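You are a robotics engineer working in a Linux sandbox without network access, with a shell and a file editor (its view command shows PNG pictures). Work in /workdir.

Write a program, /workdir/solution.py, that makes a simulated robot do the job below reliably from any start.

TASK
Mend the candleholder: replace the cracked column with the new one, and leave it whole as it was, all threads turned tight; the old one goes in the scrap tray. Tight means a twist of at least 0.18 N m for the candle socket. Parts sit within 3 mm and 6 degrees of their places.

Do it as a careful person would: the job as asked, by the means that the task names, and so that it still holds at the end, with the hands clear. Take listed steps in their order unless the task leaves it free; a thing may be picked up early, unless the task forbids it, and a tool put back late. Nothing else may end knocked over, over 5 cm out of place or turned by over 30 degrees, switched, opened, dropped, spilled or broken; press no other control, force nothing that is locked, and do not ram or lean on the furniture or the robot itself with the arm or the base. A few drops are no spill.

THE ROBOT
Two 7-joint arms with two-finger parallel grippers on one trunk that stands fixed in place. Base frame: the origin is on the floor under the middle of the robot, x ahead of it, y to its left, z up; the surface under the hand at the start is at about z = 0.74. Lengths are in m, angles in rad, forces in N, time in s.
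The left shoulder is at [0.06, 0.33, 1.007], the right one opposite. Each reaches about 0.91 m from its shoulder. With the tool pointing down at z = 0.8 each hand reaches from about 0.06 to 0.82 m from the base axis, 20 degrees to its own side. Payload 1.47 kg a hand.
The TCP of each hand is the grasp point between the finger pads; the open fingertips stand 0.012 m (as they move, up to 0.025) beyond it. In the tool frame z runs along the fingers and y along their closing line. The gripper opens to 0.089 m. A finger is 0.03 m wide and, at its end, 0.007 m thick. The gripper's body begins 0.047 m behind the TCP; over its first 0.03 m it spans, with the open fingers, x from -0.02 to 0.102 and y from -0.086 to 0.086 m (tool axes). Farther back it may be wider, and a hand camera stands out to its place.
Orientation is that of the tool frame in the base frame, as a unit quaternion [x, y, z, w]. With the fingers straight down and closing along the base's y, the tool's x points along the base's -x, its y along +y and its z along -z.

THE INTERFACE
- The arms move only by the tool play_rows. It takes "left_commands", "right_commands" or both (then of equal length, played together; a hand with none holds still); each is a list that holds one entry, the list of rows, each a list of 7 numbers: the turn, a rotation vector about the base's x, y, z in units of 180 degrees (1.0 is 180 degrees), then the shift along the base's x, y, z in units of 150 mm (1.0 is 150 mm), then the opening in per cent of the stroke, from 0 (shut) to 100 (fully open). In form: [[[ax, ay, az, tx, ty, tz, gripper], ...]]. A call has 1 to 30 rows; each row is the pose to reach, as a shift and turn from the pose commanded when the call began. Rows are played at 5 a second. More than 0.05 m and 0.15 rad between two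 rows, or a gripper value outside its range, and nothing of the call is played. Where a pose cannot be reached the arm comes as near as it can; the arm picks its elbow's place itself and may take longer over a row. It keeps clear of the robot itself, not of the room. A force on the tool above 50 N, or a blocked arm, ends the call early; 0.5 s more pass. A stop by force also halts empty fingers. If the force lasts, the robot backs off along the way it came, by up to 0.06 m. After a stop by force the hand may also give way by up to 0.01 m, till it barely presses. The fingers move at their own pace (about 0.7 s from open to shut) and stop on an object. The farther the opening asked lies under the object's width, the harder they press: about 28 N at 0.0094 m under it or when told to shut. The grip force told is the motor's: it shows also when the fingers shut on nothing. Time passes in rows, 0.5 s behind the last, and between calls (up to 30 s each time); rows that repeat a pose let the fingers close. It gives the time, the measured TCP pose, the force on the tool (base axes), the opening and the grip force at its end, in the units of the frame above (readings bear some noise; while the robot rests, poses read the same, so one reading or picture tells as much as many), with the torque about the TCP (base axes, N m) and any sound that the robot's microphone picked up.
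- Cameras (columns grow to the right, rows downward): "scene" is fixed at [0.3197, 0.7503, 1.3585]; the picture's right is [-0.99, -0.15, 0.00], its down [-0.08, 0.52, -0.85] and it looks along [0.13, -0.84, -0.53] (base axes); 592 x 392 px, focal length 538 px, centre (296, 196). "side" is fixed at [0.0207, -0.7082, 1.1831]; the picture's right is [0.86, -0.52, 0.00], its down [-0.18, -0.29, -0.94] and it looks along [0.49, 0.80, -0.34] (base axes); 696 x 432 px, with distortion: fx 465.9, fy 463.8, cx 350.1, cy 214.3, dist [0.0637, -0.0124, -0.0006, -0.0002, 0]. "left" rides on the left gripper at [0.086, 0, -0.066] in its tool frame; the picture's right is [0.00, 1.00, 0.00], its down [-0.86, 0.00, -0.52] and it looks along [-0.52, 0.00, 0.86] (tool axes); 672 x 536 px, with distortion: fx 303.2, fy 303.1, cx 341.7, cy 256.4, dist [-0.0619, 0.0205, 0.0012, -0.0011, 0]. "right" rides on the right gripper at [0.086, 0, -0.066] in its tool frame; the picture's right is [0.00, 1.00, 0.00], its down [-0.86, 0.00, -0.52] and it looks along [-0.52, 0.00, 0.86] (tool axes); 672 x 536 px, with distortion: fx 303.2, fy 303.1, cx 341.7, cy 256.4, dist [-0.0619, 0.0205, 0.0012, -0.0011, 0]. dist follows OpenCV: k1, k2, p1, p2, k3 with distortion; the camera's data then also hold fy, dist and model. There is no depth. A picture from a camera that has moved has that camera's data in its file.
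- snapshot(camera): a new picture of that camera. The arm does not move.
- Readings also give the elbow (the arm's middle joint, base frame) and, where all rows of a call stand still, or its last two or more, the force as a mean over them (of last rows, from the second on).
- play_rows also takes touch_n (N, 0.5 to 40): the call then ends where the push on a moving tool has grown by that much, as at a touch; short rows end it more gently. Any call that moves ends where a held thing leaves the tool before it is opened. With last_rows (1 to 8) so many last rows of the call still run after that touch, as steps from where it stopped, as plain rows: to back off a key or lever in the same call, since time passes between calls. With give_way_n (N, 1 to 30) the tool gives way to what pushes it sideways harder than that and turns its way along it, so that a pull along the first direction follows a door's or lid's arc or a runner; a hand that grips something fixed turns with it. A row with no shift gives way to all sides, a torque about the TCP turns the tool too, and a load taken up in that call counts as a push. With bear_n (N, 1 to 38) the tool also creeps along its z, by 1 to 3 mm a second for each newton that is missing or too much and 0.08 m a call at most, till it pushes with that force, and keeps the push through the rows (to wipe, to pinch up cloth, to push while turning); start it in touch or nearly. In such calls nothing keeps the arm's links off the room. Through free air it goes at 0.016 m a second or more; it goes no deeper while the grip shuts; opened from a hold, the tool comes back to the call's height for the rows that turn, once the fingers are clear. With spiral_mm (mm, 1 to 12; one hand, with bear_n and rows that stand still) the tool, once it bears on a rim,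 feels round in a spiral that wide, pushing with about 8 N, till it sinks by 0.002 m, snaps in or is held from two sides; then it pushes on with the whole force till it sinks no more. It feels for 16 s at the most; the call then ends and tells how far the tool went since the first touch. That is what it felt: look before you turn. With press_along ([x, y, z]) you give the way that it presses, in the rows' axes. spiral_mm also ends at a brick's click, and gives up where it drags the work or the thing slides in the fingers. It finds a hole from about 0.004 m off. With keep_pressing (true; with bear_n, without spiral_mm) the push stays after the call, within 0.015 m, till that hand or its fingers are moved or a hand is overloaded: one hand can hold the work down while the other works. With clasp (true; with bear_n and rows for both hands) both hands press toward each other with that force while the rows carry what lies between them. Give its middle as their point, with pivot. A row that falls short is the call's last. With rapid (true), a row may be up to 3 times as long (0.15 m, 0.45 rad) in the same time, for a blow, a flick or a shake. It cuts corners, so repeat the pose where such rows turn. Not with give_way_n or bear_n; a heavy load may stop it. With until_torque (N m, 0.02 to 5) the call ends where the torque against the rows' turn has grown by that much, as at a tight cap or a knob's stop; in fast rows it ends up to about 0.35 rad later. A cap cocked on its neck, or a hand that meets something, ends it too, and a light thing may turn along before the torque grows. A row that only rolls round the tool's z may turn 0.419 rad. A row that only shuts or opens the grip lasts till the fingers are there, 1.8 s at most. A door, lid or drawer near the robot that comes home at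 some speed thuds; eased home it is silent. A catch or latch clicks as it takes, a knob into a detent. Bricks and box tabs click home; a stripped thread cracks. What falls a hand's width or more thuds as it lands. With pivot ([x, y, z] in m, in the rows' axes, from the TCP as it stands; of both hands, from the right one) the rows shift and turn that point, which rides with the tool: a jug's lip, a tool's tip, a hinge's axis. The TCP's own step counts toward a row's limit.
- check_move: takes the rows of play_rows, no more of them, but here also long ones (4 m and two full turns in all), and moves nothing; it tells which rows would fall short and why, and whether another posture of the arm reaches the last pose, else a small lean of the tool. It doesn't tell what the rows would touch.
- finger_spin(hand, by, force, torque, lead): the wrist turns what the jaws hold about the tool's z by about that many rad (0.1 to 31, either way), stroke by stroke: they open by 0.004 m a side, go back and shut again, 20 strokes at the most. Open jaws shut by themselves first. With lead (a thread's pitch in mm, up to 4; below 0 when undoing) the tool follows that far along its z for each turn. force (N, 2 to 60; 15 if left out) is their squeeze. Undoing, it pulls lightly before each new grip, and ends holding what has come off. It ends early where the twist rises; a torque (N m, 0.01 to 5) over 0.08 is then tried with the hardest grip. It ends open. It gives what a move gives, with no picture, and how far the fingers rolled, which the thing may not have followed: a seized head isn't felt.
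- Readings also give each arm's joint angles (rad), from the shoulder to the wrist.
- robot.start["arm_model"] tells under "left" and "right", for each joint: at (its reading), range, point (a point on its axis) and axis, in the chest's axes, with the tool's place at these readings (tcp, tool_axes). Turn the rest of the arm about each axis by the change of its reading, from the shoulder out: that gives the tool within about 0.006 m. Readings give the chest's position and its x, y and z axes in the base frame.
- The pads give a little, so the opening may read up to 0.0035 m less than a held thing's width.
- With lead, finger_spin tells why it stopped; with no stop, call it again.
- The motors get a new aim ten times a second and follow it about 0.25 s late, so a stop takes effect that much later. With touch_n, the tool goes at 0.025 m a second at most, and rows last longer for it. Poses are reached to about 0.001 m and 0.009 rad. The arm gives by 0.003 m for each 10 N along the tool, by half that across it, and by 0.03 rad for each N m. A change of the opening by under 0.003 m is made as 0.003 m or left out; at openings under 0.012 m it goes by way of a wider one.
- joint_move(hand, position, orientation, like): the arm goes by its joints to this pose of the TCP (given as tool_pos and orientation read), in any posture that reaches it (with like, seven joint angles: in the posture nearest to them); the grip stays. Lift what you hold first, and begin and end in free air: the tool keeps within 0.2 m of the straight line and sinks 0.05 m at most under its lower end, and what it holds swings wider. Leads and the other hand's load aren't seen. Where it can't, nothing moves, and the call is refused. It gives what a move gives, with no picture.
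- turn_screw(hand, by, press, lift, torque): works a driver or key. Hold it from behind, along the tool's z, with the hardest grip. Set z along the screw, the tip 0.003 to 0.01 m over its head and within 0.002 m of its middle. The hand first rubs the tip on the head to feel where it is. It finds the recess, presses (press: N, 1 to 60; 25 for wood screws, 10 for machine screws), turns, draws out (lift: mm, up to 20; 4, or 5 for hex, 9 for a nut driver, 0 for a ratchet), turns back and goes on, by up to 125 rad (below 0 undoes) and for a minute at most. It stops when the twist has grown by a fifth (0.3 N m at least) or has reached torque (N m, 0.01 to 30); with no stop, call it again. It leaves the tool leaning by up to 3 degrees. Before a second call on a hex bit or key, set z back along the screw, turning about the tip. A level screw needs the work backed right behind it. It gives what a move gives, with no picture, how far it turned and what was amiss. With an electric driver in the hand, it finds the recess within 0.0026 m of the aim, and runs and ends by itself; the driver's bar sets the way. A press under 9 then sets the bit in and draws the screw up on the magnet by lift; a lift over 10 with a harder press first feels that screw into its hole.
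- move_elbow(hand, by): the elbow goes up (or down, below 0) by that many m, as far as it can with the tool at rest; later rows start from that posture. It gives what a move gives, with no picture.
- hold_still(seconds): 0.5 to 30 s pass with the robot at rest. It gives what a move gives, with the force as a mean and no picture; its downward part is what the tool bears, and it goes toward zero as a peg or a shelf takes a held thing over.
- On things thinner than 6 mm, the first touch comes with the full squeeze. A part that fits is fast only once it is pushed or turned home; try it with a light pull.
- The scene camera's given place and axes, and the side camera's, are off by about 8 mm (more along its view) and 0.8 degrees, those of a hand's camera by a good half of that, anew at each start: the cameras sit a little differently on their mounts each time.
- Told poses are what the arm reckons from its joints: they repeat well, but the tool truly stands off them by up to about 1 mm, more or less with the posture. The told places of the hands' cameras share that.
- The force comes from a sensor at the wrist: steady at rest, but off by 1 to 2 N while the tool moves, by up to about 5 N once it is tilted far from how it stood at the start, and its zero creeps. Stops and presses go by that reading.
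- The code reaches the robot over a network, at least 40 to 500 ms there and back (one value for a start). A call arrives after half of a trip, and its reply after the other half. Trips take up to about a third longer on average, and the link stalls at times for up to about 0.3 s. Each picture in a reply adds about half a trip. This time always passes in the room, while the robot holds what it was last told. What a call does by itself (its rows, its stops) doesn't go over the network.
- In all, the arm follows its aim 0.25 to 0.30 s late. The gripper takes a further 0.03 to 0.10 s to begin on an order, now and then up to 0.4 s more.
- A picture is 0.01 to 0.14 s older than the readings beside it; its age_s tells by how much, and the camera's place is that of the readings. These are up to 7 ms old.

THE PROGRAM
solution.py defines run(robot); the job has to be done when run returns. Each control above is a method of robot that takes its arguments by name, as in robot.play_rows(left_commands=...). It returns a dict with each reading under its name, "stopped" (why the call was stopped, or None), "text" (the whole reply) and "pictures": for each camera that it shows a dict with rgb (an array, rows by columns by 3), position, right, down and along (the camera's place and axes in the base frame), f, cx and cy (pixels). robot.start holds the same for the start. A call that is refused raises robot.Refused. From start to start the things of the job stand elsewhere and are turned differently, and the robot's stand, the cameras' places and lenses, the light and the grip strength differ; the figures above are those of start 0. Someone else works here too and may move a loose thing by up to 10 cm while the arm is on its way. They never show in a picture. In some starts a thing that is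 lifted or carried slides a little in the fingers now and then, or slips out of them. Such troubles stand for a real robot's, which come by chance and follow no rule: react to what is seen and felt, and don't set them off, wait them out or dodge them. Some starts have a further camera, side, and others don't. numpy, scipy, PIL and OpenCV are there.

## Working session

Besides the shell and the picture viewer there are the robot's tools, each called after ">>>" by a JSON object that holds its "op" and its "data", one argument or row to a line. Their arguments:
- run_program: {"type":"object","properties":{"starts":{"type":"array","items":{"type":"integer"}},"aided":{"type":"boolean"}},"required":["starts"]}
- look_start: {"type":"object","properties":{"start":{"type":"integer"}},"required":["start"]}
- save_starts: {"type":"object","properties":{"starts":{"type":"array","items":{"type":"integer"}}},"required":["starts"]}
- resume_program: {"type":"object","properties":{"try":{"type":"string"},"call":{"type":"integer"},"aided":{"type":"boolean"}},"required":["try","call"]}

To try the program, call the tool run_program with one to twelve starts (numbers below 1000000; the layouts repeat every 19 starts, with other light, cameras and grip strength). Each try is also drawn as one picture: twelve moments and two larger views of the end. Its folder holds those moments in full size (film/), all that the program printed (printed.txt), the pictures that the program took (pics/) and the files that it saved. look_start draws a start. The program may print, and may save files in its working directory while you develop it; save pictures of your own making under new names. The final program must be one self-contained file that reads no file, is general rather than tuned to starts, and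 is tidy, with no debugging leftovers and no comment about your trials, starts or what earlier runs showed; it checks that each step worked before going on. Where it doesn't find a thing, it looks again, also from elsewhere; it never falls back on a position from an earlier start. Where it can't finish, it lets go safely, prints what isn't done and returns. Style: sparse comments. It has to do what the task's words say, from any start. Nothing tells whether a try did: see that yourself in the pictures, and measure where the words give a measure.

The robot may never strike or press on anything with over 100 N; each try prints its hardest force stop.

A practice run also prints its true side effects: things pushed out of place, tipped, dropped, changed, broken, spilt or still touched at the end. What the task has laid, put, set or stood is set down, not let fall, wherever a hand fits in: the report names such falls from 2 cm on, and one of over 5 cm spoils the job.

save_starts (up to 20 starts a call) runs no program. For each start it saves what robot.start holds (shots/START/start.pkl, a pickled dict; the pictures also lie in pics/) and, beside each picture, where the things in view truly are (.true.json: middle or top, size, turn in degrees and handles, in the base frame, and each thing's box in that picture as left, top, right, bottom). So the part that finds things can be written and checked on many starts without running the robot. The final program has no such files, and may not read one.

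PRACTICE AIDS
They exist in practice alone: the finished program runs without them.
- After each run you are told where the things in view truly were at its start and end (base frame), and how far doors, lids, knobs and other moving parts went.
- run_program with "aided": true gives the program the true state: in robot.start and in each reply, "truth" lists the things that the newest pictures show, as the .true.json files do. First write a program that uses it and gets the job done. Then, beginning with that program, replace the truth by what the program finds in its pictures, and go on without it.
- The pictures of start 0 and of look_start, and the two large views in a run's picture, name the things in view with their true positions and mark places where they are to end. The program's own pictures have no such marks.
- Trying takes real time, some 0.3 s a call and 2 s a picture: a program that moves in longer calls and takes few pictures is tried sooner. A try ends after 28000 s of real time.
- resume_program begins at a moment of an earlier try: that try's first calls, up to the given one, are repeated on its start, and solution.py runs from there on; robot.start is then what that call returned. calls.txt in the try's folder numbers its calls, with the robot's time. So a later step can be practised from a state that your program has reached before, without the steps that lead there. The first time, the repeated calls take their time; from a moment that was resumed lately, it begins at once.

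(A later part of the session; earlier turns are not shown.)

```bash
cd /workdir; cat src/e_bench.py
```

```text
class Bench:
    """What is known of the table and the things on it, and how a hand moves and looks among them."""

    def __init__(self, robot):
        self.left, self.right = Arm(robot, 'left'), Arm(robot, 'right')
        self.foot = Foot('marble foot', FOOT, (0.3, 0.8))
        self.rod = Solid('rod', ROD, seat=20)
        self.old = Part('cracked column', COLUMN, (0.45, 1.1), seat=28, hold=39, waist=28, gap=85)
        self.new = Part('new column', COLUMN, (0.2, 0.5), seat=28, hold=39, waist=28, gap=85)
        self.gallery = Part('gallery', GALLERY, (0.6, 4), seat=98, hold=24, waist=8, gap=85, mark=(2, 4.5))
        self.socket = Part('candle socket', SOCKET, (0.5, 4), seat=102, hold=44, waist=28, gap=50)
        self.candle = Part('candle', CANDLE, (0.7, 1.7), seat=119, hold=52, waist=32, gap=50, mark=(60, 1))
        self.chimney = Part('chimney', CHIMNEY, (0.06, 0.3), seat=102, hold=103, waist=100, gap=89)
        self.stack = [self.old, self.gallery, self.socket, self.candle, self.chimney]
        self.loose = {}
        self.tray = None
        self.bare = np.zeros(GRID.shape[:2], bool)
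        self.room, self.clutter = np.zeros(GRID.shape[:2]), np.zeros((0, 3))

    def holder(self):
        return envelope('candleholder', [self.foot, self.rod] + self.stack).at(self.foot.base)

    def on_foot(self):
        return [thing.at(level(self.foot.base, thing.seat)) for thing in [self.rod] + self.stack]

    def things(self, but=None):
        loose = [thing for part, thing in self.loose.items() if part is not but]
        return loose if but is self.foot else loose + [self.holder()]

    def obstacles(self, but=None):
        angles = np.arange(0, 2 * np.pi, 0.15)
        rim = heading(angles + self.tray[1]) * TRAY_HALF / np.abs(heading(angles)).max(1)[:, None]
        points = [thing.hoops().reshape(-1, 3) for thing in self.things(but)]
        return np.vstack(points + [self.clutter, level(self.tray[0], TRAY_RIM) + rim])

    def chart(self, views):
        """Notes where the table is bare; whatever else is unknown counts as rising steeply."""
        for view in views:
            px = view.project(level(GRID, TABLE))
            self.bare |= view.shows(px) & (np.abs(lookup(view.tint, px)) < 0.7 * PLAIN)
        for thing in self.things():
            self.bare |= distance(GRID, thing.middle) < thing.radius + 0.03
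        self.bare |= distance(GRID, self.tray[0]) < 1.7 * TRAY_HALF
        unknown = ndimage.binary_opening(~self.bare, np.ones((5, 5)))
        unknown[[0, -1]] = unknown[:, [0, -1]] = True
        self.room = CELL * ndimage.distance_transform_edt(~unknown)
        tops = TABLE + np.minimum(0.01 + 2.5 * CELL * ndimage.distance_transform_edt(unknown), 0.27)
        self.clutter = np.dstack([GRID, tops])[::3, ::3][unknown[::3, ::3]]

    def clearance(self, spots, but=None):
        """How far each spot is from the nearest thing, with low things counted as farther off."""
        gaps = [lookup(self.room, (spots - GRID[0, 0])[..., ::-1] / CELL) + 0.035, distance(spots, self.tray[0]) - 0.065]
        for thing in self.things(but):
            gaps.append(distance(spots, thing.middle) - max(thing.radius, np.sin(thing.tilt) * thing.height / 2))
        return np.min(gaps, 0)

    def free_spot(self, part, arms):
        """The place next to the holder where these arms can set a part down and take it again."""
        spots = GRID[::4, ::4].reshape(-1, 2)
        cost = distance(spots, self.foot.base) + 10 * np.maximum(0.115 - self.clearance(spots, part), 0)
        for arm in arms:
            cost += 10 * (np.abs(distance(spots, arm.shoulder) - 0.43) > 0.18)
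        return spots[cost.argmin()]

    def roomy_spot(self, arm, part):
        """A place where the hand can lean far over, both toward the shoulder and away from it."""
        spots = GRID[::4, ::4].reshape(-1, 2)
        spots = spots[(np.abs(distance(spots, arm.shoulder) - 0.49) < 0.05) & (spots[:, 1] * arm.sense > -0.05)]
        outward = unit(spots - arm.shoulder)
        room = np.min([self.clearance(spots + outward * step, part) for step in (-0.2, -0.1, 0, 0.06)], 0)
        return spots[np.argmax(np.minimum(room, 0.16) - 0.02 * distance(spots, self.foot.base))]

    @staticmethod
    def headroom(arm, xy, yaw, obstacles, margin, opening):
        """The lowest height of the TCP at which the hand and its load keep clear of the obstacles."""
        behind = (xy[:2] - obstacles[:, :2]) @ heading(yaw)[:2]
        across = np.abs((xy[:2] - obstacles[:, :2]) @ heading(yaw + np.pi / 2)[:2])
        boxes = [(-0.022, 0.112, 0.086, -0.045), (-0.015, 0.015, opening / 2 + 0.012, fingertip(opening))]
        if arm.load:
            corners = arm.load.hoops().reshape(-1, 3)
            boxes.append((corners[:, 0].min(), corners[:, 0].max(), *corners[:, 1:].max(0)))
        return max(obstacles[(behind > front - margin) & (behind < back + margin) & (across < half + margin), 2]
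                   .max(initial=0) + drop + margin for front, back, half, drop in boxes)

    def choose_yaw(self, arm, place, but=None, options=None):
        """The first option, of yaw and opening, that leaves the hand room at this place; else the least cramped."""
        if options is None:
            options = [(arm.sense * np.pi / 2 + np.radians(a), arm.width) for a in sorted(range(-165, 181, 15), key=abs)]
        obstacles = self.obstacles(but)
        options = [option for option in options if abs(arm.wrist_at(place, option[0])) < 2.6]
        for margin in (0.025, 0.012, 0.003):
            needs = [self.headroom(arm, place, yaw, obstacles, margin, opening) for yaw, opening in options]
            if min(needs) < place[2]:
                return options[np.argmax(np.array(needs) < place[2])]
        return options[np.argmin(needs)]

    def travel(self, arm, place, yaw):
        """Takes the upright hand to the place, no higher than the things on the way ask for."""
        goal = np.array([*place, arm.unwound(place, yaw), 0])
        length = distance(place, arm.place)
        path = np.linspace(arm.pose, goal, int(max(length / 0.02, abs(goal[3] - arm.yaw) / 0.12)) + 2)
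        obstacles = self.obstacles()
        needs = np.array([self.headroom(arm, pose, pose[3], obstacles, 0.022, arm.width) for pose in path])
        run = np.linspace(0, length, len(path))
        path[:, 2] = np.maximum(path[:, 2], (needs - 1.5 * np.abs(run - run[:, None])).max(1))
        path[1:-1, 2] = ndimage.maximum_filter1d(path[:, 2], 3)[1:-1]
        if arm.follow([*path, goal]) or distance(arm.place, place) > 0.025:
            raise Mishap('the hand did not get there')

    @staticmethod
    def overfly(arm, place, yaw):
        """Goes high over everything to the place."""
        height = 1.03 + (arm.drop if arm.load else 0.02)
        arm.follow([np.array([*level(arm.place, max(arm.place[2], height)), arm.yaw, 0]),
                    np.array([*level(place, max(place[2], height)), arm.unwound(place, yaw), 0])])

    def rest(self, arm):
        self.overfly(arm, np.array([0.25, 0.42 * arm.sense, 1.12]), arm.sense * np.pi / 2)

    def look_outs(self, arm):
        """Views of the whole table, one after the other."""
        for x, y, yaw in [(0.5, 0.2, np.pi), (0.42, -0.05, np.pi), (0.42, 0, 4.5), (0.42, 0.1, 0.4), (0.42, 0.4, 1.9)]:
            self.overfly(arm, np.array([x, y * arm.sense, 1.12]), yaw * arm.sense)
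            yield arm.look([arm.held] if arm.load else [])

    def circle(self, arm, thing, count):
        """Views of the thing from above it, with the wrist turned by even steps."""
        obstacles = self.obstacles()
        height = max(self.headroom(arm, thing.middle, yaw, obstacles, 0.02, arm.width) for yaw in np.arange(0, 6.2, 0.3))
        wrists = np.linspace(2.1, -2.1, 3) if count == 3 else np.pi + np.clip(
            arm.wrist_at(thing.middle, arm.sense * np.pi / 2), -2.4, -0.7) - np.array([0, np.pi])
        self.travel(arm, level(thing.middle, max(height, thing.top + 0.045)),
                    arm.azimuth(thing.middle) + arm.sense * (wrists[0] + np.pi))
        views = [arm.look()]
        for wrist in wrists[1:]:
            arm.roll_to(wrist)
            views.append(arm.look())
        return views

    def survey(self):
        """Finds the holder, the new column and the tray, and measures the left camera on the holder's foot."""
        self.rest(self.right)
        holder = envelope('candleholder', [self.foot, self.rod] + self.stack)
        for _ in range(3):
            best, views = {holder: (None, 0.6), self.new: (None, 0.75)}, []
            for view in self.look_outs(self.left):
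                views.append(view)
                self.tray = search_tray(view) or self.tray
                for thing in best:
                    best[thing] = max(best[thing], search([view], thing, (0.45, 0.1), 0.6), key=lambda found: found[1])
                if len(views) > 1 and self.tray and all(found for found, _ in best.values()):
                    break
            else:
                continue
            self.foot.base, self.loose[self.new] = best[holder][0].base, best[self.new][0]
            self.chart(views)
            if self.measure_foot(views + self.circle(self.left, self.holder(), 3)):
                return
        raise Stuck('the candleholder, the new column and the tray were not all made out')

    def measure_foot(self, views):
        foot = self.left.camera.calibrate(views, self.foot, self.on_foot())
        if foot:
            self.foot.base = foot.base
            self.chart(views)
        return foot is not None

    def sight_holder(self):
        """Hovers over the holder and measures its foot from opposite sides."""
        views = self.circle(self.left, self.holder(), 2)
        if not self.measure_foot(views):
            self.find_holder(views)
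            raise Mishap('the candleholder is not where it was')

    def check_foot(self, view):
        """Measures the foot anew in one view, and tells whether it is still about there."""
        view.screen(self.on_foot() + ([self.left.held] if self.left.load else []))
        foot = fit([view], self.foot)
        points, edge, normal = view.edges(foot, 2)
        sharp = np.abs(((edge - view.project(points)) * normal).sum(1)) < 0.8
        if sharp.sum() < max(30, 0.6 * view.shows(view.outline(foot)[1]).sum()):
            return False
        self.foot.base = foot.base
        return True

    def find_holder(self, views):
        for view in itertools.chain(views, self.look_outs(self.left)):
            view.screen([self.left.held] if self.left.load else [])
            found, score = search([view], self.holder(), self.foot.base, 0.18)
            if score > 0.6:
                self.foot.base = found.base
                return
        raise Stuck('the candleholder is not to be seen')

    def find_tray(self, arm, view):
        view.screen([arm.held] + self.things())
        for view in itertools.chain([view], self.look_outs(arm)):
            tray = search_tray(view)
            if tray:
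                self.tray = tray
                return
        raise Stuck('the tray is not to be seen')

    def on_seat(self, view, part):
        """Whether the view shows the part where it belongs on the holder."""
        seated = part.at(level(self.foot.base, part.seat))
        return max(view.agreement(fit([view], seated.moved(UP * rise), 0.1 * SLIDING), 0.2)
                   for rise in (0, THREAD)) > 0.65

    def find(self, arm, part, near):
        """Looks for a part that is not where it was: back on the holder, or anywhere on the table."""
        def nearby():
            for yaw in 0.5 * np.pi, 1.5 * np.pi, np.pi:
                self.overfly(arm, level(near + unit(arm.shoulder - near) * max(distance(near, arm.shoulder) - 0.55, 0), 0), yaw)
                yield arm.look()

        arm.go(level(arm.place, max(arm.place[2], 1.0)), arm.pitch)
        arm.jaws(STROKE)
        for view in itertools.chain(nearby(), self.look_outs(arm)):
            view.screen(self.things())
            if distance(near, self.foot.base) < 0.08 and self.on_seat(view, part):
                self.stack.append(part)
                return
            thing, score = search([view], part, near, 0.7, part.attitudes())
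            if score > 0.7 and self.identify(arm, part, thing):
                return
        raise Stuck(f'the {part.name} is not to be seen')

    def identify(self, arm, part, thing):
        """Makes out from close by how the part rests; one beyond reach is left to the other arm."""
        self.loose[part] = thing
        if not arm.reaches(thing.middle):
            return True
        views = self.circle(arm, thing, 3)
        for view in views:
            view.screen(self.things(part))
        thing, score = search(views, part, thing.middle, 0.05, part.attitudes())
        del self.loose[part]
        if score > 0.6:
            self.loose[part] = right_way_round(views, thing)
        return part in self.loose
```

```bash
cd /workdir; cat src/f_job.py; cat src/z_debug.py; cat dv.py
```

```text
class Job(Bench):
    """The steps of the repair."""

    def __init__(self, robot):
        super().__init__(robot)
        self.arm = self.left
        self.steps = [(f'take off the {part.name}', part, self.park) for part in self.stack[:0:-1]]
        self.steps.append(('put the cracked column in the tray', self.old, self.discard))
        self.steps += [(f'fit the {part.name}', part, self.assemble) for part in [self.new] + self.stack[1:]]

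    def mend(self):
        self.survey()
        while self.steps:
            self.handle(*self.steps[0][1:])
            self.steps.pop(0)

    def handle(self, part, deliver):
        """Takes the part from wherever it is and delivers it, going on from what is found after each mishap."""
        for _ in range(16):
            try:
                if self.arm.load:
                    self.park(part)
                elif part not in self.stack and part not in self.loose:
                    self.find(self.arm, part, self.arm.place[:2])
                elif self.fetch(part, deliver):
                    return deliver(part)
            except Mishap as mishap:
                print(f'Trouble with the {part.name}: {mishap}.')
        raise Stuck(f'too many mishaps with the {part.name}')

    def fetch(self, part, deliver):
        """Gets the part into the hand that will deliver it, or a step nearer to that; tells which."""
        if part in self.stack:
            self.use(self.left)
            self.take_off(part)
            return deliver != self.discard or self.left.reaches(self.tray_spot(self.left))
        thing = self.loose[part]
        needed = self.right if deliver == self.discard and not self.left.reaches(self.tray_spot(self.left)) else self.left
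        other = self.right if needed is self.left else self.left
        if not needed.reaches(thing.middle) and not other.reaches(thing.middle):
            raise Stuck(f'the {part.name} is out of reach')
        self.use(needed if needed.reaches(thing.middle) else other, part)
        if self.arm is needed and not thing.upright and deliver != self.discard:
            self.stand_up(part)
            return False
        self.pick(part)
        return self.arm is needed

    def use(self, arm, part=None):
        """Changes to this arm; its camera is measured on the part before its first use."""
        if arm is not self.arm:
            self.rest(self.arm)
            self.arm = arm
        if not arm.camera.sets:
            views = list(itertools.islice(self.look_outs(arm), 2))
            thing, score = search(views[:1], part, self.loose[part].middle, 0.15, [self.loose[part].axis])
            self.loose[part] = thing if score > 0.6 else self.loose[part]
            thing = arm.camera.calibrate(views + self.circle(arm, self.loose[part], 3), self.loose[part], [])
            if not thing:
                del self.loose[part]
                raise Mishap('it is not where it was')
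            self.loose[part] = thing

    def grasp(self, part, thing):
        arm = self.arm
        arm.jaws(0)
        if not 0.6 * part.radius < arm.width / 2 < (part.radius + 0.003 if thing.upright else STROKE):
            arm.release()
            raise Mishap('the fingers did not close on it')
        load = arm.in_hand(thing)
        arm.load = arm.taken = load.moved([0, -load.middle[1], 0])

    def inspect(self):
        """Measures how the load sits in the fingers. Gives the view and how far the load has slid since it was taken."""
        arm = self.arm
        view, held = arm.look(self.things()), arm.held
        x, y, z = arm.turn.as_matrix().T
        freedom = np.vstack([np.column_stack([[x, y, z], np.zeros((3, 3))]) * 0.001, np.r_[0, 0, 0, y * 0.02]])

        def merit(guess):
            misfit = max(abs(arm.in_hand(guess).span(arm.width) - arm.width - 0.001) - 0.0025, 0)
            return view.agreement(guess, 0.25) - 100 * misfit - 3 * np.linalg.norm(guess.middle - held.middle)

        best = fit([view], held, freedom, (3, 2, 2))
        if merit(best) < 0.8 and arm.taken.axis[2] < -0.9:
            guesses = [held.moved(x * side - UP * down, y * lean) for down in np.arange(-0.008, 0.06, 0.004)
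                       for side in (-0.008, 0, 0.008) for lean in np.arange(-0.6, 0.61, 0.2)]
            guesses = [fit([view], guess, 4 * freedom) for guess in sorted(guesses, key=merit)[-8:]]
            best = max(guesses + [best], key=lambda guess: merit(guess) + 0.1 * (guess is best))
        if merit(best) < 0.4:
            return view, np.inf
        arm.load = arm.in_hand(best)
        return view, max(np.linalg.norm(arm.load.middle - arm.taken.middle),
                         0.04 * np.linalg.norm(arm.load.axis - arm.taken.axis))

    def take_off(self, part):
        arm = self.left
        arm.jaws(part.gap)
        self.sight_holder()
        place = level(self.foot.base, part.seat + part.hold)
        self.travel(arm, level(place, arm.place[2]), self.choose_yaw(arm, place, self.foot)[0])
        if arm.go(place, pace=0.005, touch_n=5) or not self.check_foot(arm.look()):
            arm.shift(UP * 0.07)
            raise Mishap('the candleholder is not where it was')
        arm.settle(level(self.foot.base, place[2]))
        rise = self.unscrew() if part is self.socket else 0
        self.stack.remove(part)
        self.grasp(part, part.at(level(self.foot.base, part.seat + rise)))
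        self.draw_off(part)

    def draw_off(self, part):
        """Lifts the load straight up until it is seen to be clear of the holder; if it won't come, puts it back."""
        arm, top = self.left, self.holder().top
        for _ in range(3):
            stuck = arm.shift(UP * (top + 0.025 - arm.held.bottom), 0.005, touch_n=6)
            if self.inspect()[1] == np.inf:
                arm.shift(UP * 0.05, 0.005, touch_n=6)
                return
            if stuck or arm.held.bottom < top - 0.008:
                arm.shift(UP * (part.seat - 0.01 - arm.held.bottom), 0.004, touch_n=7)
                arm.release()
                raise Mishap('it did not come off cleanly')
            if arm.held.bottom > top + 0.018:
                return

    def regrip(self, wrist, rise):
        """A new grip on the socket, which stands so much over its seat, with the wrist at this angle."""
        arm = self.left
        arm.jaws(0.042)
        arm.roll_to(wrist)
        if not self.check_foot(arm.look()):
            arm.shift(UP * 0.06)
            raise Mishap('the candleholder is not where it was')
        arm.settle(level(self.foot.base, self.socket.seat + self.socket.hold + np.clip(rise, 0.001, THREAD)))
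        arm.jaws(0)

    def unscrew(self):
        """Turns the socket until a light pull lifts it; gives its height over the seat."""
        arm = self.left
        for stroke in range(10):
            self.regrip(-SWEEP / 2, stroke * SWEEP * LEAD)
            # a firm push keeps the foot from turning while the thread is still tight
            firm = 0.8 if stroke == 0 else 0
            if firm:
                arm.roll(firm, 0.1, bear_n=12)
            arm.roll(SWEEP - firm, 0.35, bear_n=2)
            height = arm.place[2]
            if (stroke + 1) * SWEEP * LEAD > THREAD and not arm.shift(UP * 0.006, 0.001, touch_n=3.5):
                return THREAD + arm.place[2] - height
        raise Stuck('the candle socket does not come off')

    def screw_on(self):
        arm = self.left
        turned = min(0.9, arm.wrist + 2.6)
        arm.roll(-turned, bear_n=4)
        for _ in range(10):
            self.regrip(SWEEP / 2, THREAD - turned * LEAD)
            slack, wrist = arm.torque, arm.wrist
            stopped = arm.roll(-SWEEP, 0.25, bear_n=10, until_torque=0.15)
            turned += wrist - arm.wrist
            if stopped and self.tighten(slack):
                return
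        raise Stuck('the candle socket does not get tight')

    def tighten(self, slack):
        """Turns on in small steps until the twist is well over what is asked, or grows no more."""
        arm, twists = self.left, [0.0]
        while len(twists) < 16 and arm.wrist > -2.8 and twists[-1] < 0.3:
            arm.roll(-0.07, 0.04, bear_n=8, keep_pressing=True)
            twists.append(arm.torque - max(slack, 0))
            if max(twists[:-2], default=0) > max(TIGHT, *twists[-2:]):
                break
        print(f'The candle socket took a twist of {max(twists):.2f} N m.')
        return max(twists) > TIGHT

    def grip_options(self, thing):
        """Yaws to take a lying part with, best across its axis, and the opening for each."""
        if abs(thing.axis[2]) > 0.5:
            return None
        turns = np.radians([180, 0, 165, -165, 15, -15, 150, -150, 30, -30, 90, -90, 135, -135, 45, -45])
        widths = thing.height * np.abs(np.sin(turns)) + 2 * thing.radius * np.abs(np.cos(turns))
        return [(bearing(thing.axis) + turn, min(width + 0.025, STROKE))
                for turn, width in zip(turns, widths) if width < STROKE - 0.012]

    def sight_part(self, part):
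        """Hovers over the part, turned so as to take it, and measures its place."""
        arm = self.arm
        arm.jaws(part.gap)
        for _ in range(4):
            thing = self.loose[part]
            place = thing.grip_place(0)
            yaw, opening = self.choose_yaw(arm, place, part, self.grip_options(thing))
            self.travel(arm, level(place, thing.top + 0.045), yaw)
            view = arm.look(self.things(part))
            for radius in 0.04, 0.15:
                found, score = search([view], part, thing.middle, radius, [thing.axis])
                if score > 0.7:
                    break
            else:
                break
            self.loose[part] = found
            if distance(found.middle, thing.middle) < 0.012:
                if abs(opening - arm.width) > 0.004:
                    arm.jaws(opening)
                return self.loose.pop(part)
            if not arm.reaches(found.middle):
                raise Mishap('it has been moved out of reach')
        del self.loose[part]
        raise Mishap('it is not where it was')

    def pick(self, part):
        """Takes the part from the table, from above."""
        arm = self.arm
        thing = self.sight_part(part)
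        arm.go(level(thing.grip_place(0), arm.place[2]))
        blocked = arm.go(thing.grip_place(0), pace=0.005, touch_n=5)
        view = arm.look(self.things())
        thing = fit([view], thing)
        if view.agreement(thing, 0.3) < 0.55 or blocked and arm.place[2] > thing.grip_place(0)[2] + 0.003:
            arm.shift(UP * 0.07)
            raise Mishap('it is not where it was')
        arm.settle(thing.grip_place(0))
        self.grasp(part, thing)
        arm.shift(UP * 0.03, 0.01)

    def stand_up(self, part):
        """Lays a fallen part out in the open, top outward; if it is there, turns it a quarter toward upright."""
        arm = self.arm
        thing, spot = self.loose[part], self.roomy_spot(arm, part)
        outward = bearing(thing.axis) if abs(thing.axis[2]) < 0.5 else arm.azimuth(thing.middle)
        if distance(thing.middle, spot) > 0.05 or abs(wrap(outward - arm.azimuth(spot))) > 0.45:
            self.pick(part)
            best = arm.azimuth(spot) - np.arctan2(arm.load.axis[1], -arm.load.axis[0] - 0.01)
            options = [(best + turn, arm.width) for turn in (0, 0.8, -0.8)]
            self.carry(spot, TABLE, self.choose_yaw(arm, level(spot, 1), None, options)[0])
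            self.leave(part, self.set_down(spot, TABLE))
            return
        thing = self.sight_part(part)
        yaw = np.pi + (bearing(thing.axis) if abs(thing.axis[2]) < 0.5 else outward)
        place = thing.grip_place(yaw, LEAN)
        arm.follow([np.array([*place + facing(yaw, LEAN).apply([0, 0, -0.07]), arm.unwound(place, yaw), LEAN])])
        arm.go(place, LEAN, 0.005, touch_n=4)
        self.grasp(part, thing)
        arm.go(arm.place + UP * (0.03 + max(part.waist, part.radius)), LEAN, 0.01)
        goal = 0 if thing.tilt < 2.5 else part.lying_tilt()
        self.leave(part, self.set_down(place[:2], TABLE, max(LEAN + goal - thing.tilt, -1.2)))

    def carry(self, xy, floor, yaw=None):
        """Brings the load a little over the floor, with the hand so turned that it can go on down."""
        arm = self.arm
        if yaw is None:
            yaw = self.choose_yaw(arm, level(xy, floor + arm.drop))[0]
        self.travel(arm, level(xy, (TABLE if floor == TABLE else TRAY_RIM) + 0.028 + arm.drop), yaw)

    def set_down(self, xy, floor, pitch=None):
        """Sets the load on the floor by touch and lets go; gives it as it should rest there."""
        arm = self.arm
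        if pitch is None:
            self.inspect()
            lean = np.arctan2(arm.load.axis[0], -arm.load.axis[2])
            pitch = -lean if 0.05 < abs(lean) and arm.taken.axis[2] < -0.9 else 0
            pitch = min(pitch, LEAN)
        arm.go(arm.place + UP * max(floor + 0.02 - arm.held.bottom, 0), pitch)
        arm.go(arm.place + level(xy - arm.held.middle[:2], 0), pitch)
        if not arm.shift(UP * (floor - 0.03 - arm.held.bottom), 0.004, touch_n=3):
            raise Mishap('it did not touch down')
        if arm.held.bottom > floor + 0.006 and self.inspect()[1] < np.inf and arm.held.bottom > floor + 0.01:
            self.room[distance(GRID, xy) < 0.1] = 0
            arm.shift(UP * 0.03)
            raise Mishap('something is in its way')
        held = arm.held
        arm.release()
        if abs(pitch) > 0.2:
            arm.go(level(arm.place, held.top + 0.06), pitch)
            arm.go(level(held.middle, held.top + 0.06))
        return held.resting(held.middle, max(held.attitudes(), key=lambda axis: axis @ held.axis), floor)

    def leave(self, part, thing):
        """Checks that the part rests where it was put."""
        found, score = search([self.arm.look(self.things())], part, thing.middle, 0.04, [thing.axis])
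        if score > 0.7 and thing.upright:
            self.loose[part] = found
        elif not self.identify(self.arm, part, found if score > 0.7 else thing):
            raise Mishap('it does not rest where it was put')

    def park(self, part):
        relay = self.arm is self.right or part is self.old
        spot = self.free_spot(part, [self.left, self.right] if relay else [self.left])
        self.carry(spot, TABLE)
        self.leave(part, self.set_down(spot, TABLE))

    def tray_spot(self, arm):
        """The tray's middle, or a place a little nearer if that is far."""
        middle = self.tray[0]
        return middle + unit(arm.shoulder - middle) * np.clip(distance(middle, arm.shoulder) - REACH + 0.02, 0, 0.018)

    def discard(self, part):
        arm = self.arm
        if np.linalg.norm(arm.load.middle - arm.taken.middle) > 0.015:
            raise Mishap('it has slid in the fingers')
        for _ in range(4):
            spot = self.tray_spot(arm)
            if not arm.reaches(spot):
                raise Mishap('the tray is out of reach')
            self.carry(spot, TRAY_FLOOR)
            self.find_tray(arm, arm.look())
            if distance(self.tray_spot(arm), arm.place) < 0.015:
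                self.leave(part, self.set_down(self.tray_spot(arm), TRAY_FLOOR))
                if distance(self.loose[part].middle, self.tray[0]) < TRAY_HALF:
                    return
                break
        raise Mishap('it is not in the tray')

    def assemble(self, part):
        """Lowers the load onto the holder and feels that it is home."""
        arm = self.left
        home, top = part.seat + (THREAD if part is self.socket else 0), self.holder().top
        if self.inspect()[1] > 0.002:
            raise Mishap('it has slid in the fingers')
        for _ in range(4):
            yaw = self.choose_yaw(arm, level(self.foot.base, home + arm.drop), self.foot)[0]
            self.travel(arm, level(self.foot.base, top + 0.025 + arm.drop), yaw)
            view, slide = self.inspect()
            if slide > 0.0025:
                raise Mishap('it has slid in the fingers')
            if not self.check_foot(view):
                self.find_holder([view])
                continue
            arm.settle(arm.place + level(self.foot.base, top + 0.004) - arm.held.base)
            if self.push_home(home):
                arm.load = None
                self.stack.append(part)
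                if part is self.socket:
                    self.screw_on()
                arm.release()
                return
            self.draw_off(part)
        raise Mishap('it does not go home')

    def push_home(self, home):
        """Lowers the load till it bears, feeling for the hole if it stops on a rim; tells whether it is home."""
        arm = self.left
        for feel in False, True:
            if feel:
                arm.play(np.zeros((5, 6)), bear_n=8, spiral_mm=4)
                if abs(arm.held.base[2] - home) < 0.002:
                    return True
            bears = arm.shift(UP * (home - 0.006 - arm.held.base[2]), 0.004, touch_n=7)
            if not bears or arm.held.base[2] < home + 0.0025:
                return bears
        return False

    def finish(self):
        """Sets down whatever is still held and takes the hand clear."""
        arm = self.arm
        if arm.load:
            try:
                self.park(arm.load)
            except (Mishap, Stuck):
                if arm.load:
                    arm.shift(UP * (TABLE - 0.02 - arm.held.bottom), 0.005, touch_n=3)
        if arm.grip == 0:
            arm.release()
        self.rest(arm)


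def run(robot):
    job = Job(robot)
    try:
        job.mend()
        print('The candleholder is mended.')
    except (Stuck, Mishap, robot.Refused) as reason:
        print(f'Stopped: {reason}. Not done:', '; '.join(step[0] for step in job.steps))
    try:
        job.finish()
    except (Mishap, robot.Refused) as reason:
        print(f'The hand could not be taken clear: {reason}.')


# ---- development logging only ----
import builtins, pickle, sys, traceback, time
np.set_printoptions(precision=2, suppress=True, linewidth=200)
_f = open('log.txt', 'w')
_S = dict(t=0, n=0, calls=0, T={}, last={}, job=None, ref=None)
_N = {'cracked column': 'cracked column', 'new column': 'new column', 'gallery': 'brass gallery', 'candle socket': 'candle socket', 'candle': 'beeswax stub', 'chimney': 'glass chimney'}
def log(*a): builtins.print('%d %.1f' % (_S['calls'], _S['t']), *a, file=_f, flush=True)
def print(*a):
    log('PRINT', *a)
    if not str(a[0]).startswith(('take off', 'fit the', 'put the')): builtins.print(*a)
def _where():
    return [f.name for f in traceback.extract_stack() if f.name not in ('call', '_where', '<lambda>', 'play', 'follow', 'look', 'run', '_run', 'mend', 'handle', 'wrapped') and 'solution' in f.filename]
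class _Robot:
    def __init__(s, r):
        s.r = r; s.start = r.start; s.Refused = r.Refused; _S['last'] = dict(r.start)
        _S['T'] = {t['name']: t for t in r.start.get('truth', []) if 'centre' in t}
    def __getattr__(s, name):
        def call(**k):
            _S['calls'] += 1
            try: r = getattr(s.r, name)(**k)
            except s.r.Refused as e:
                log('REFUSED', name, e, _where()); raise
            _S['last'].update(r); _S['t'] = r.get('t', _S['t']); job = _S['job']; L = _S['last']
            side = 'right' if 'right_commands' in k or k.get('camera') == 'right' else 'left'
            arm = getattr(job, side) if job else None
            p = np.array(L[side + '_tool_pos']); R = Rot.from_quat(L[side + '_orientation'])
            held = _N[arm.load.name] if arm and arm.load else None
            for t in r.get('truth', []):
                n = t['name']
                if 'centre' not in t: continue
                c = np.array(t['centre'])
                if n == held:
                    rel = R.inv().apply(c - p); ref = _S['ref']
                    if ref is None or ref[2] != n or np.linalg.norm(rel - ref[0]) > 0.0022 or abs(t['tilt'] - ref[1]) > 2:
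                        log('  HELD' if ref is None or ref[2] != n else '  SLID', n, np.round(rel * 1e3, 1), 'tilt', t['tilt'], 'w', L[side + '_gripper_width'], 'z', p[2], _where()); _S['ref'] = (rel, t['tilt'], n)
                elif n in _S['T'] and np.linalg.norm(c - _S['T'][n]['centre']) > 0.0035:
                    log('  MOVED', n, _S['T'][n]['centre'], '->', t['centre'], t['yaw'], 'tilt', t['tilt'], 'hand', p.tolist(), _where())
                _S['T'][n] = t
            if not held: _S['ref'] = None
            if name == 'snapshot':
                d = dict(r['pictures'][k['camera']]); d['truth'] = r.get('truth'); d['read'] = {a: b for a, b in L.items() if a.startswith(('left_', 'right_'))}
                d['mount'] = arm.camera.mount.tolist(); d['load'] = arm.load and (arm.load.name, arm.load.base.tolist(), arm.load.axis.tolist())
                d['rgb'] = cv2.imencode('.png', np.asarray(d['rgb']))[1].tobytes()
                pickle.dump(d, open('snap_%03d_%s_%s.pkl' % (_S['n'], side, '-'.join(_where()[-2:])), 'wb')); _S['n'] += 1
            elif name == 'play_rows':
                ex = [l for l in r['text'].split('\n') if not l.startswith(('left_', 'right_', 'chest', 't:', 'taken')) and 'joints allow' not in l and 'as much as' not in l and 'torque grew' not in l]
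                opts = {a: b for a, b in k.items() if 'commands' not in a}
                if ex: log('  TEXT', ex, _where())
                if opts: log('   .', opts, bool(r['stopped']), p.tolist(), 'F', L[side + '_ft_force'], 'Tz', L[side + '_ft_torque'][2], 'w', L[side + '_gripper_width'], 'j7', L[side + '_joint angles'][6], 'footyaw', _S['T'].get('marble foot', {}).get('yaw'), _where())
                if L[side + '_elbow'][2] < 1.05 or abs(L[side + '_joint angles'][6]) > 2.95: log('  POSTURE', L[side + '_elbow'], L[side + '_joint angles'], _where())
            return r
        return call
def _trace(cls, name, after):
    f = getattr(cls, name)
    def wrapped(self, *a, **k):
        r = f(self, *a, **k); after(self, r, *a); return r
    setattr(cls, name, wrapped)
def _err(thing, name):
    t = _S['T'].get(name)
    return np.round((thing.middle - t['centre'])[:3] * 1e3, 1) if t else None
_trace(Job, '__init__', lambda s, r, *a: _S.update(job=s))
_trace(Camera, 'calibrate', lambda s, r, *a: log('  cal', s.mount[:3] * 1e3, np.degrees(s.mount[3:]), r and _err(r, 'marble foot')))
_trace(Bench, 'check_foot', lambda s, r, *a: log('  foot', r, s.foot.base[:2] * 1e3, _err(s.foot, 'marble foot')))
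_trace(Job, 'inspect', lambda s, r: log('  insp', s.arm.load.name, 'slide %.1f' % (r[1] * 1e3), '%.2f' % r[0].agreement(s.arm.held, .25), 'd', (s.arm.load.middle - s.arm.taken.middle) * 1e3, 'lean %.1f' % np.degrees(s.arm.load.axis[0] - s.arm.taken.axis[0]), 'err', _err(s.arm.held, _N[s.arm.load.name]), _S['n'] - 1))
_trace(Bench, 'identify', lambda s, r, arm, part, t: log('  ident', part.name, r, r and (s.loose[part].middle, s.loose[part].axis, _err(s.loose[part], _N[part.name])), 'true tilt', _S['T'].get(_N[part.name], {}).get('tilt'), _S['n'] - 1))
_trace(Bench, 'find', lambda s, r, arm, part, n: log('  found', part.name, 'on seat' if part in s.stack else 'loose'))
_trace(Job, 'handle', lambda s, r, part, d: log('DONE', d.__name__, part.name))
_run = run
def run(robot):
    t0 = time.process_time()
    try: (experiment if 'experiment' in globals() else _run)(_Robot(robot))
    except Exception:
        log(traceback.format_exc()); builtins.print(traceback.format_exc()[-900:])
    builtins.print('t', _S['t'], 'calls', _S['calls'], 'pics', _S['n'], 'cpu', round(time.process_time() - t0))
import glob,pickle,sys,time
for f in ('a_head','b_things','c_view'): exec(open(f'src/{f}.py').read())
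np.set_printoptions(precision=2,suppress=True,linewidth=200)
NAMES=dict(chim='glass chimney',cand='beeswax stub',sock='candle socket',gall='brass gallery',old='cracked column',new='new column',foot='marble foot',tray='scrap tray')
P=dict(chim=Solid('chim',CHIMNEY,(0.06,0.3),102),cand=Solid('cand',CANDLE,(.7,1.7),119),sock=Solid('sock',SOCKET,(.5,4),102),gall=Solid('gall',GALLERY,(.6,4),98),old=Solid('old',COLUMN,(.45,1.1),28),new=Solid('new',COLUMN,(.2,.5),28),foot=Foot('foot',FOOT,(.3,.8)))
RUNS=['runs/010_start%d'%i for i in (1,2,3)]+['runs/011_start%d'%i for i in range(4,10)]
def ld(f,mount=None):
    d=pickle.load(open(f,'rb')); s='left' if '_left_' in f else 'right'; rd=d['read']
    if isinstance(d['rgb'],bytes): d['rgb']=cv2.imdecode(np.frombuffer(d['rgb'],np.uint8),1)
    R=Rot.from_quat(rd[s+'_orientation']);p=np.array(rd[s+'_tool_pos'])
    v=View(d,np.array(d.get('mount',np.zeros(6))) if mount is None else mount,[R.apply(b)+p for b in hand_boxes(rd[s+'_gripper_width'])])
    v.screen([]);v.tag=f.split(s+'_')[1][:-4];v.T={t['name']:t for t in d['truth'] or []};v.R,v.p,v.w,v.rgb=R,p,rd[s+'_gripper_width'],d['rgb'];v.file=f;v.load=d.get('load')
    return v
def true(v,k):
    t=v.T[NAMES[k]]; return P[k].at([*t['centre'][:2],t['foot_top_z'][0]])
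def draw(v,things,crop=None,size=300):
    im=v.rgb[:,:,::-1].copy(); im[v.open==0]//=2
    pxs=[v.outline(t)[1] for t in things]
    if crop is None: a=np.vstack(pxs); c=(a.max(0)+a.min(0))/2;s=size/(np.ptp(a,axis=0).max()+30)
    else: c=np.array([336,268]);s=size/672
    im=cv2.warpAffine(im,np.array([[s,0,size/2-s*c[0]],[0,s,size/2-s*c[1]]]),(size,size),flags=cv2.INTER_CUBIC)
    for px,col in zip(pxs,[(0,0,255),(0,255,0),(255,255,0)]*3):
        for p in px: cv2.circle(im,tuple(np.round((p-c)*s+size/2).astype(int).tolist()),1,col,-1)
    cv2.putText(im,v.file.split('snap_')[1][:3]+v.tag,(3,15),0,.5,(0,255,255),1)
    return im
def tile(ims,cols=6,name='v/s.jpg'):
    ims=list(ims)
    while len(ims)%cols: ims.append(ims[0]*0)
    cv2.imwrite(name,np.vstack([np.hstack(ims[i:i+cols]) for i in range(0,len(ims),cols)]),[1,90])
P['rod']=Solid('rod',ROD,None,20)
P['hold']=envelope('hold',[P[k] for k in('foot','rod','old','gall','sock','cand','chim')]);NAMES['hold']='marble foot'
```

```bash
cd /workdir; grep -v '^\S* \S*    \. ' runs/015_start4/log.txt | cut -c1-260 | tail -60; ls runs/015_start4 | tail -40
```

```text
12 31.3   cal [-3.26 -0.37 14.5 ] [-0.1   0.28 -0.11] [  0.7   0.6 -46. ]
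18 44.3   cal [-3.49 -0.28 14.33] [-0.09  0.31 -0.11] [  0.7   0.9 -46. ]
21 50.1   foot True [386.72 155.07] [  0.7   1.1 -46. ]
26 60.2   HELD glass chimney [ 0.8 -0.2 43. ] tilt 0 w 0.05 z 1.042 ['fetch', 'take_off', 'draw_off', 'shift']
27 60.2   insp chimney slide 1.2 0.80 d [-0.33 -1.12  0.23] lean -0.4 err [ 0.9  1.1 -0. ] 8
28 64.2   SLID glass chimney [ 0.8 -1.1 49.8] tilt 0 w 0.0472 z 0.8708 ['park', 'carry', 'travel']
29 64.2   insp chimney slide 2.2 0.86 d [-0.08 -1.63  1.41] lean -1.8 err [0.3 0.9 5.6] 9
35 71.0 DONE park chimney
41 82.1   cal [-3.12 -0.71 14.35] [-0.15  0.26 -0.14] [  0.4   0.5 -46. ]
44 87.0   foot True [386.57 154.95] [  0.6   1.  -46. ]
49 94.5   HELD beeswax stub [ 1.4 -0.3 21.5] tilt 0 w 0.0212 z 0.9585 ['fetch', 'take_off', 'draw_off', 'shift']
50 94.5   insp candle slide 1.6 0.82 d [-0.08 -1.5  -0.5 ] lean -0.2 err [ 0.2  1.5 -1.6] 14
52 98.1   insp candle slide 1.8 0.92 d [-0.2  -1.64 -0.67] lean -0.1 err [ 0.8  0.8 -0.8] 15
58 105.2 DONE park candle
64 116.0   cal [-3.31 -1.13 14.27] [-0.22  0.27 -0.09] [  0.6   0.9 -46. ]
67 120.8   foot True [386.71 155.11] [  0.7   1.1 -46. ]
70 123.5   foot True [386.74 154.49] [  0.7   0.5 -46. ]
79 138.1   foot True [387.06 154.25] [  1.1   0.3 -46. ]
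85 148.2   foot True [389.1  154.29] [  0.1   0.3 -46. ]
93 160.9   foot True [389.14 154.23] [  0.1   0.2 -46. ]
101 173.1   foot True [389.25 153.93] [  0.2  -0.1 -46. ]
109 186.0   foot True [389.22 153.87] [  0.2   0.9 -46. ]
116 198.1   foot True [389.21 152.64] [  0.2   0.6 -46. ]
125 212.3   foot True [389.16 152.49] [  0.2   0.5 -46. ]
129 220.2   MOVED candle socket [0.389, 0.152, 0.867] -> [0.389, 0.153, 0.872] 79.0 tilt 0 hand [0.3892, 0.1524, 0.8961] ['fetch', 'take_off', 'unscrew', 'shift']
131 223.0   HELD candle socket [ 0.4  0.3 24.4] tilt 0 w 0.0301 z 0.9234 ['fetch', 'take_off', 'draw_off', 'shift']
132 223.0   insp candle socket slide 0.4 0.74 d [-0.19  0.22 -0.25] lean -0.1 err [ 0.1 -0.5  0.6] 28
135 231.5   insp candle socket slide 1.5 0.74 d [-0.05 -1.33 -0.7 ] lean -0.3 err [1.4 1.4 1.3] 29
141 239.0 DONE park candle socket
147 250.7   cal [-2.79 -1.14 14.41] [-0.21  0.2  -0.18] [  0.3   0.9 -46. ]
150 255.2   foot True [389.41 153.14] [  0.4   1.1 -46. ]
153 260.6   HELD brass gallery [ 0.7 -0.5 15.2] tilt 0 w 0.0596 z 0.9012 ['fetch', 'take_off', 'draw_off', 'shift']
154 260.6   insp gallery slide 1.7 0.98 d [ 0.58 -1.23 -1.  ] lean 0.7 err [0.8 0.5 0.5] 34
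156 265.3   insp gallery slide 1.6 0.96 d [ 1.26 -0.33 -0.99] lean 0.5 err [-0.5  0.5  0.9] 35
162 272.6 DONE park gallery
167 280.8   cal [-2.79 -1.37 14.5 ] [-0.24  0.2  -0.17] [  0.3   1.  -46. ]
170 287.2   foot True [389.24 153.26] [  0.2   1.3 -46. ]
175 294.6   HELD cracked column [ 1.5 -0.5 53.7] tilt 0 w 0.0337 z 0.8577 ['fetch', 'take_off', 'draw_off', 'shift']
175 294.6   TEXT ['stopped in row 11 (left hand): the held thing left the tool; the commanded pose is now the measured one'] ['fetch', 'take_off', 'draw_off', 'shift']
176 294.6   insp cracked column slide inf 0.00 d [0. 0. 0.] lean 0.0 err [-0.5  1.4 49.9] 40
178 300.6   MOVED marble foot [0.389, 0.152, 0.796] -> [0.396, 0.152, 0.804] -164.0 tilt 9 hand [0.3868, -0.0058, 0.8775] ['discard', 'carry', 'travel']
178 300.6   SLID cracked column [-155.5  -10.9   67.1] tilt 9 w 0.0 z 0.8775 ['discard', 'carry', 'travel']
178 300.6   TEXT ['stopped in row 10 (left hand): the held thing left the tool; the commanded pose is now the measured one'] ['discard', 'carry', 'travel']
178 300.6 PRINT Trouble with the cracked column: it is not in the fingers.
179 302.3   MOVED marble foot [0.396, 0.152, 0.804] -> [0.394, 0.161, 0.796] -169.0 tilt 0 hand [0.3869, -0.0059, 1.0] ['find', 'go']
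179 302.3   MOVED cracked column [0.397, 0.15, 0.811] -> [0.394, 0.161, 0.803] 133.0 tilt 0 hand [0.3869, -0.0059, 1.0] ['find', 'go']
198 355.2 PRINT Stopped: the cracked column is not to be seen. Not done: put the cracked column in the tray; fit the new column; fit the gallery; fit the candle socket; fit the candle; fit the chimney
snap_010_left_park-leave.pkl
snap_011_left_sight_holder-circle.pkl
snap_012_left_sight_holder-circle.pkl
snap_013_left_fetch-take_off.pkl
snap_014_left_draw_off-inspect.pkl
snap_015_left_set_down-inspect.pkl
snap_016_left_park-leave.pkl
snap_017_left_sight_holder-circle.pkl
snap_018_left_sight_holder-circle.pkl
snap_019_left_fetch-take_off.pkl
snap_020_left_unscrew-regrip.pkl
snap_021_left_unscrew-regrip.pkl
snap_022_left_unscrew-regrip.pkl
snap_023_left_unscrew-regrip.pkl
snap_024_left_unscrew-regrip.pkl
snap_025_left_unscrew-regrip.pkl
snap_026_left_unscrew-regrip.pkl
snap_027_left_unscrew-regrip.pkl
snap_028_left_draw_off-inspect.pkl
snap_029_left_set_down-inspect.pkl
snap_030_left_park-leave.pkl
snap_031_left_sight_holder-circle.pkl
snap_032_left_sight_holder-circle.pkl
snap_033_left_fetch-take_off.pkl
snap_034_left_draw_off-inspect.pkl
snap_035_left_set_down-inspect.pkl
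snap_036_left_park-leave.pkl
snap_037_left_sight_holder-circle.pkl
snap_038_left_sight_holder-circle.pkl
snap_039_left_fetch-take_off.pkl
snap_040_left_draw_off-inspect.pkl
snap_041_left_find-nearby.pkl
snap_042_left_find-nearby.pkl
snap_043_left_find-nearby.pkl
snap_044_left_find-look_outs.pkl
snap_045_left_find-look_outs.pkl
snap_046_left_find-look_outs.pkl
snap_047_left_find-look_outs.pkl
snap_048_left_find-look_outs.pkl
solution.py
```

```bash
cd /workdir; grep -v '^\S* \S*    \. ' runs/015_start1/log.txt | cut -c1-260 | tail -40; ls runs/015_start1 | tail -30
```

```text
32 66.4 DONE park chimney
38 78.2   cal [ 0.33 -1.01  2.49] [ 0.24  0.05 -0.32] [  0.8   0.2 -46. ]
41 83.0   foot True [326.75  30.18] [  0.8   0.2 -46. ]
44 88.5   HELD beeswax stub [ 0.5  0.4 22.6] tilt 1 w 0.0211 z 0.9596 ['fetch', 'take_off', 'draw_off', 'shift']
45 88.5   insp candle slide 0.3 0.80 d [-0.2   0.07 -0.28] lean -0.0 err [ 0.4  0.6 -0.9] 14
47 92.7   insp candle slide 0.3 1.00 d [-0.15  0.08 -0.24] lean 0.0 err [-0.1  0.7 -1. ] 15
53 100.3 DONE park candle
59 111.8   cal [ 0.31 -1.18  2.42] [ 0.21  0.05 -0.32] [  0.7   0.1 -46. ]
62 116.5   foot True [326.61  30.12] [  0.6   0.1 -46. ]
68 123.0   foot True [326.62  30.34] [  0.6   0.3 -46. ]
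76 136.3   foot True [326.81  30.16] [  0.8   0.2 -46. ]
84 148.7   foot True [326.65  30.06] [  0.7   0.1 -46. ]
90 159.2   foot True [326.82  30.11] [  0.8   0.1 -46. ]
98 171.8   foot True [326.61  30.23] [  0.6   0.2 -46. ]
106 184.3   foot True [327.17  30.45] [  0.2   0.4 -46. ]
112 194.6   MOVED candle socket [0.327, 0.031, 0.867] -> [0.327, 0.031, 0.872] 48.0 tilt 1 hand [0.327, 0.0298, 0.8951] ['fetch', 'take_off', 'unscrew', 'shift']
114 197.6   HELD candle socket [ 1.5 -0.3 23.2] tilt 1 w 0.0293 z 0.9232 ['fetch', 'take_off', 'draw_off', 'shift']
115 197.6   insp candle socket slide 23.6 0.60 d [ 0.01  0.01 -4.  ] lean 32.4 err [ 0.1 -0.8  4. ] 26
118 205.4   insp candle socket slide 0.9 0.93 d [ 0.65 -0.38 -0.56] lean -0.4 err [ 0.1  0.4 -0. ] 27
124 213.1 DONE park candle socket
130 224.8   cal [ 0.33 -1.26  2.48] [ 0.2   0.05 -0.33] [  0.2   0.5 -46. ]
133 229.3   foot True [327.26  30.64] [  0.3   0.6 -46. ]
137 235.5   HELD brass gallery [ 1.1  0.2 15.9] tilt 0 w 0.0596 z 0.9019 ['fetch', 'take_off', 'draw_off', 'shift']
138 235.5   insp gallery slide 0.6 0.99 d [ 0.33 -0.42 -0.26] lean 0.2 err [0.6 0.4 0.5] 32
140 240.1   insp gallery slide 1.2 0.92 d [ 1.05 -0.45 -0.29] lean 0.2 err [0.9 0.5 0.4] 33
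146 247.3 DONE park gallery
151 256.1   cal [ 0.15 -1.2   2.56] [ 0.22  0.07 -0.3 ] [  0.2   0.4 -46. ]
154 262.9   foot True [327.   30.7] [  0.    0.7 -46. ]
159 273.5   HELD cracked column [0.8 0.3 3.4] tilt 0 w 0.0537 z 0.9164 ['fetch', 'take_off', 'draw_off', 'shift']
160 273.5   insp cracked column slide 0.3 0.98 d [ 0.15 -0.27  0.04] lean -0.5 err [0.6 1.  0.5] 38
163 277.3   insp cracked column slide 0.5 0.95 d [ 0.06 -0.24  0.23] lean -0.7 err [0.  0.3 0.2] 40
176 298.1   ident cracked column False False true tilt 0 44
176 298.1 PRINT Trouble with the cracked column: it does not rest where it was put.
187 321.7   ident cracked column False False true tilt 0 48
196 345.1   ident cracked column False False true tilt 0 52
205 366.3   ident cracked column False False true tilt 0 56
216 391.9   ident cracked column False False true tilt 0 61
225 416.7   ident cracked column False False true tilt 0 65
234 440.8   ident cracked column False False true tilt 0 69
236 450.3 PRINT Stopped: the cracked column is not to be seen. Not done: put the cracked column in the tray; fit the new column; fit the gallery; fit the candle socket; fit the candle; fit the chimney
snap_042_left_identify-circle.pkl
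snap_043_left_identify-circle.pkl
snap_044_left_identify-circle.pkl
snap_045_left_find-nearby.pkl
snap_046_left_identify-circle.pkl
snap_047_left_identify-circle.pkl
snap_048_left_identify-circle.pkl
snap_049_left_find-nearby.pkl
snap_050_left_identify-circle.pkl
snap_051_left_identify-circle.pkl
snap_052_left_identify-circle.pkl
snap_053_left_find-nearby.pkl
snap_054_left_identify-circle.pkl
snap_055_left_identify-circle.pkl
snap_056_left_identify-circle.pkl
snap_057_left_find-look_outs.pkl
snap_058_left_find-look_outs.pkl
snap_059_left_identify-circle.pkl
snap_060_left_identify-circle.pkl
snap_061_left_identify-circle.pkl
snap_062_left_find-look_outs.pkl
snap_063_left_identify-circle.pkl
snap_064_left_identify-circle.pkl
snap_065_left_identify-circle.pkl
snap_066_left_find-look_outs.pkl
snap_067_left_identify-circle.pkl
snap_068_left_identify-circle.pkl
snap_069_left_identify-circle.pkl
snap_070_left_find-look_outs.pkl
solution.py
```

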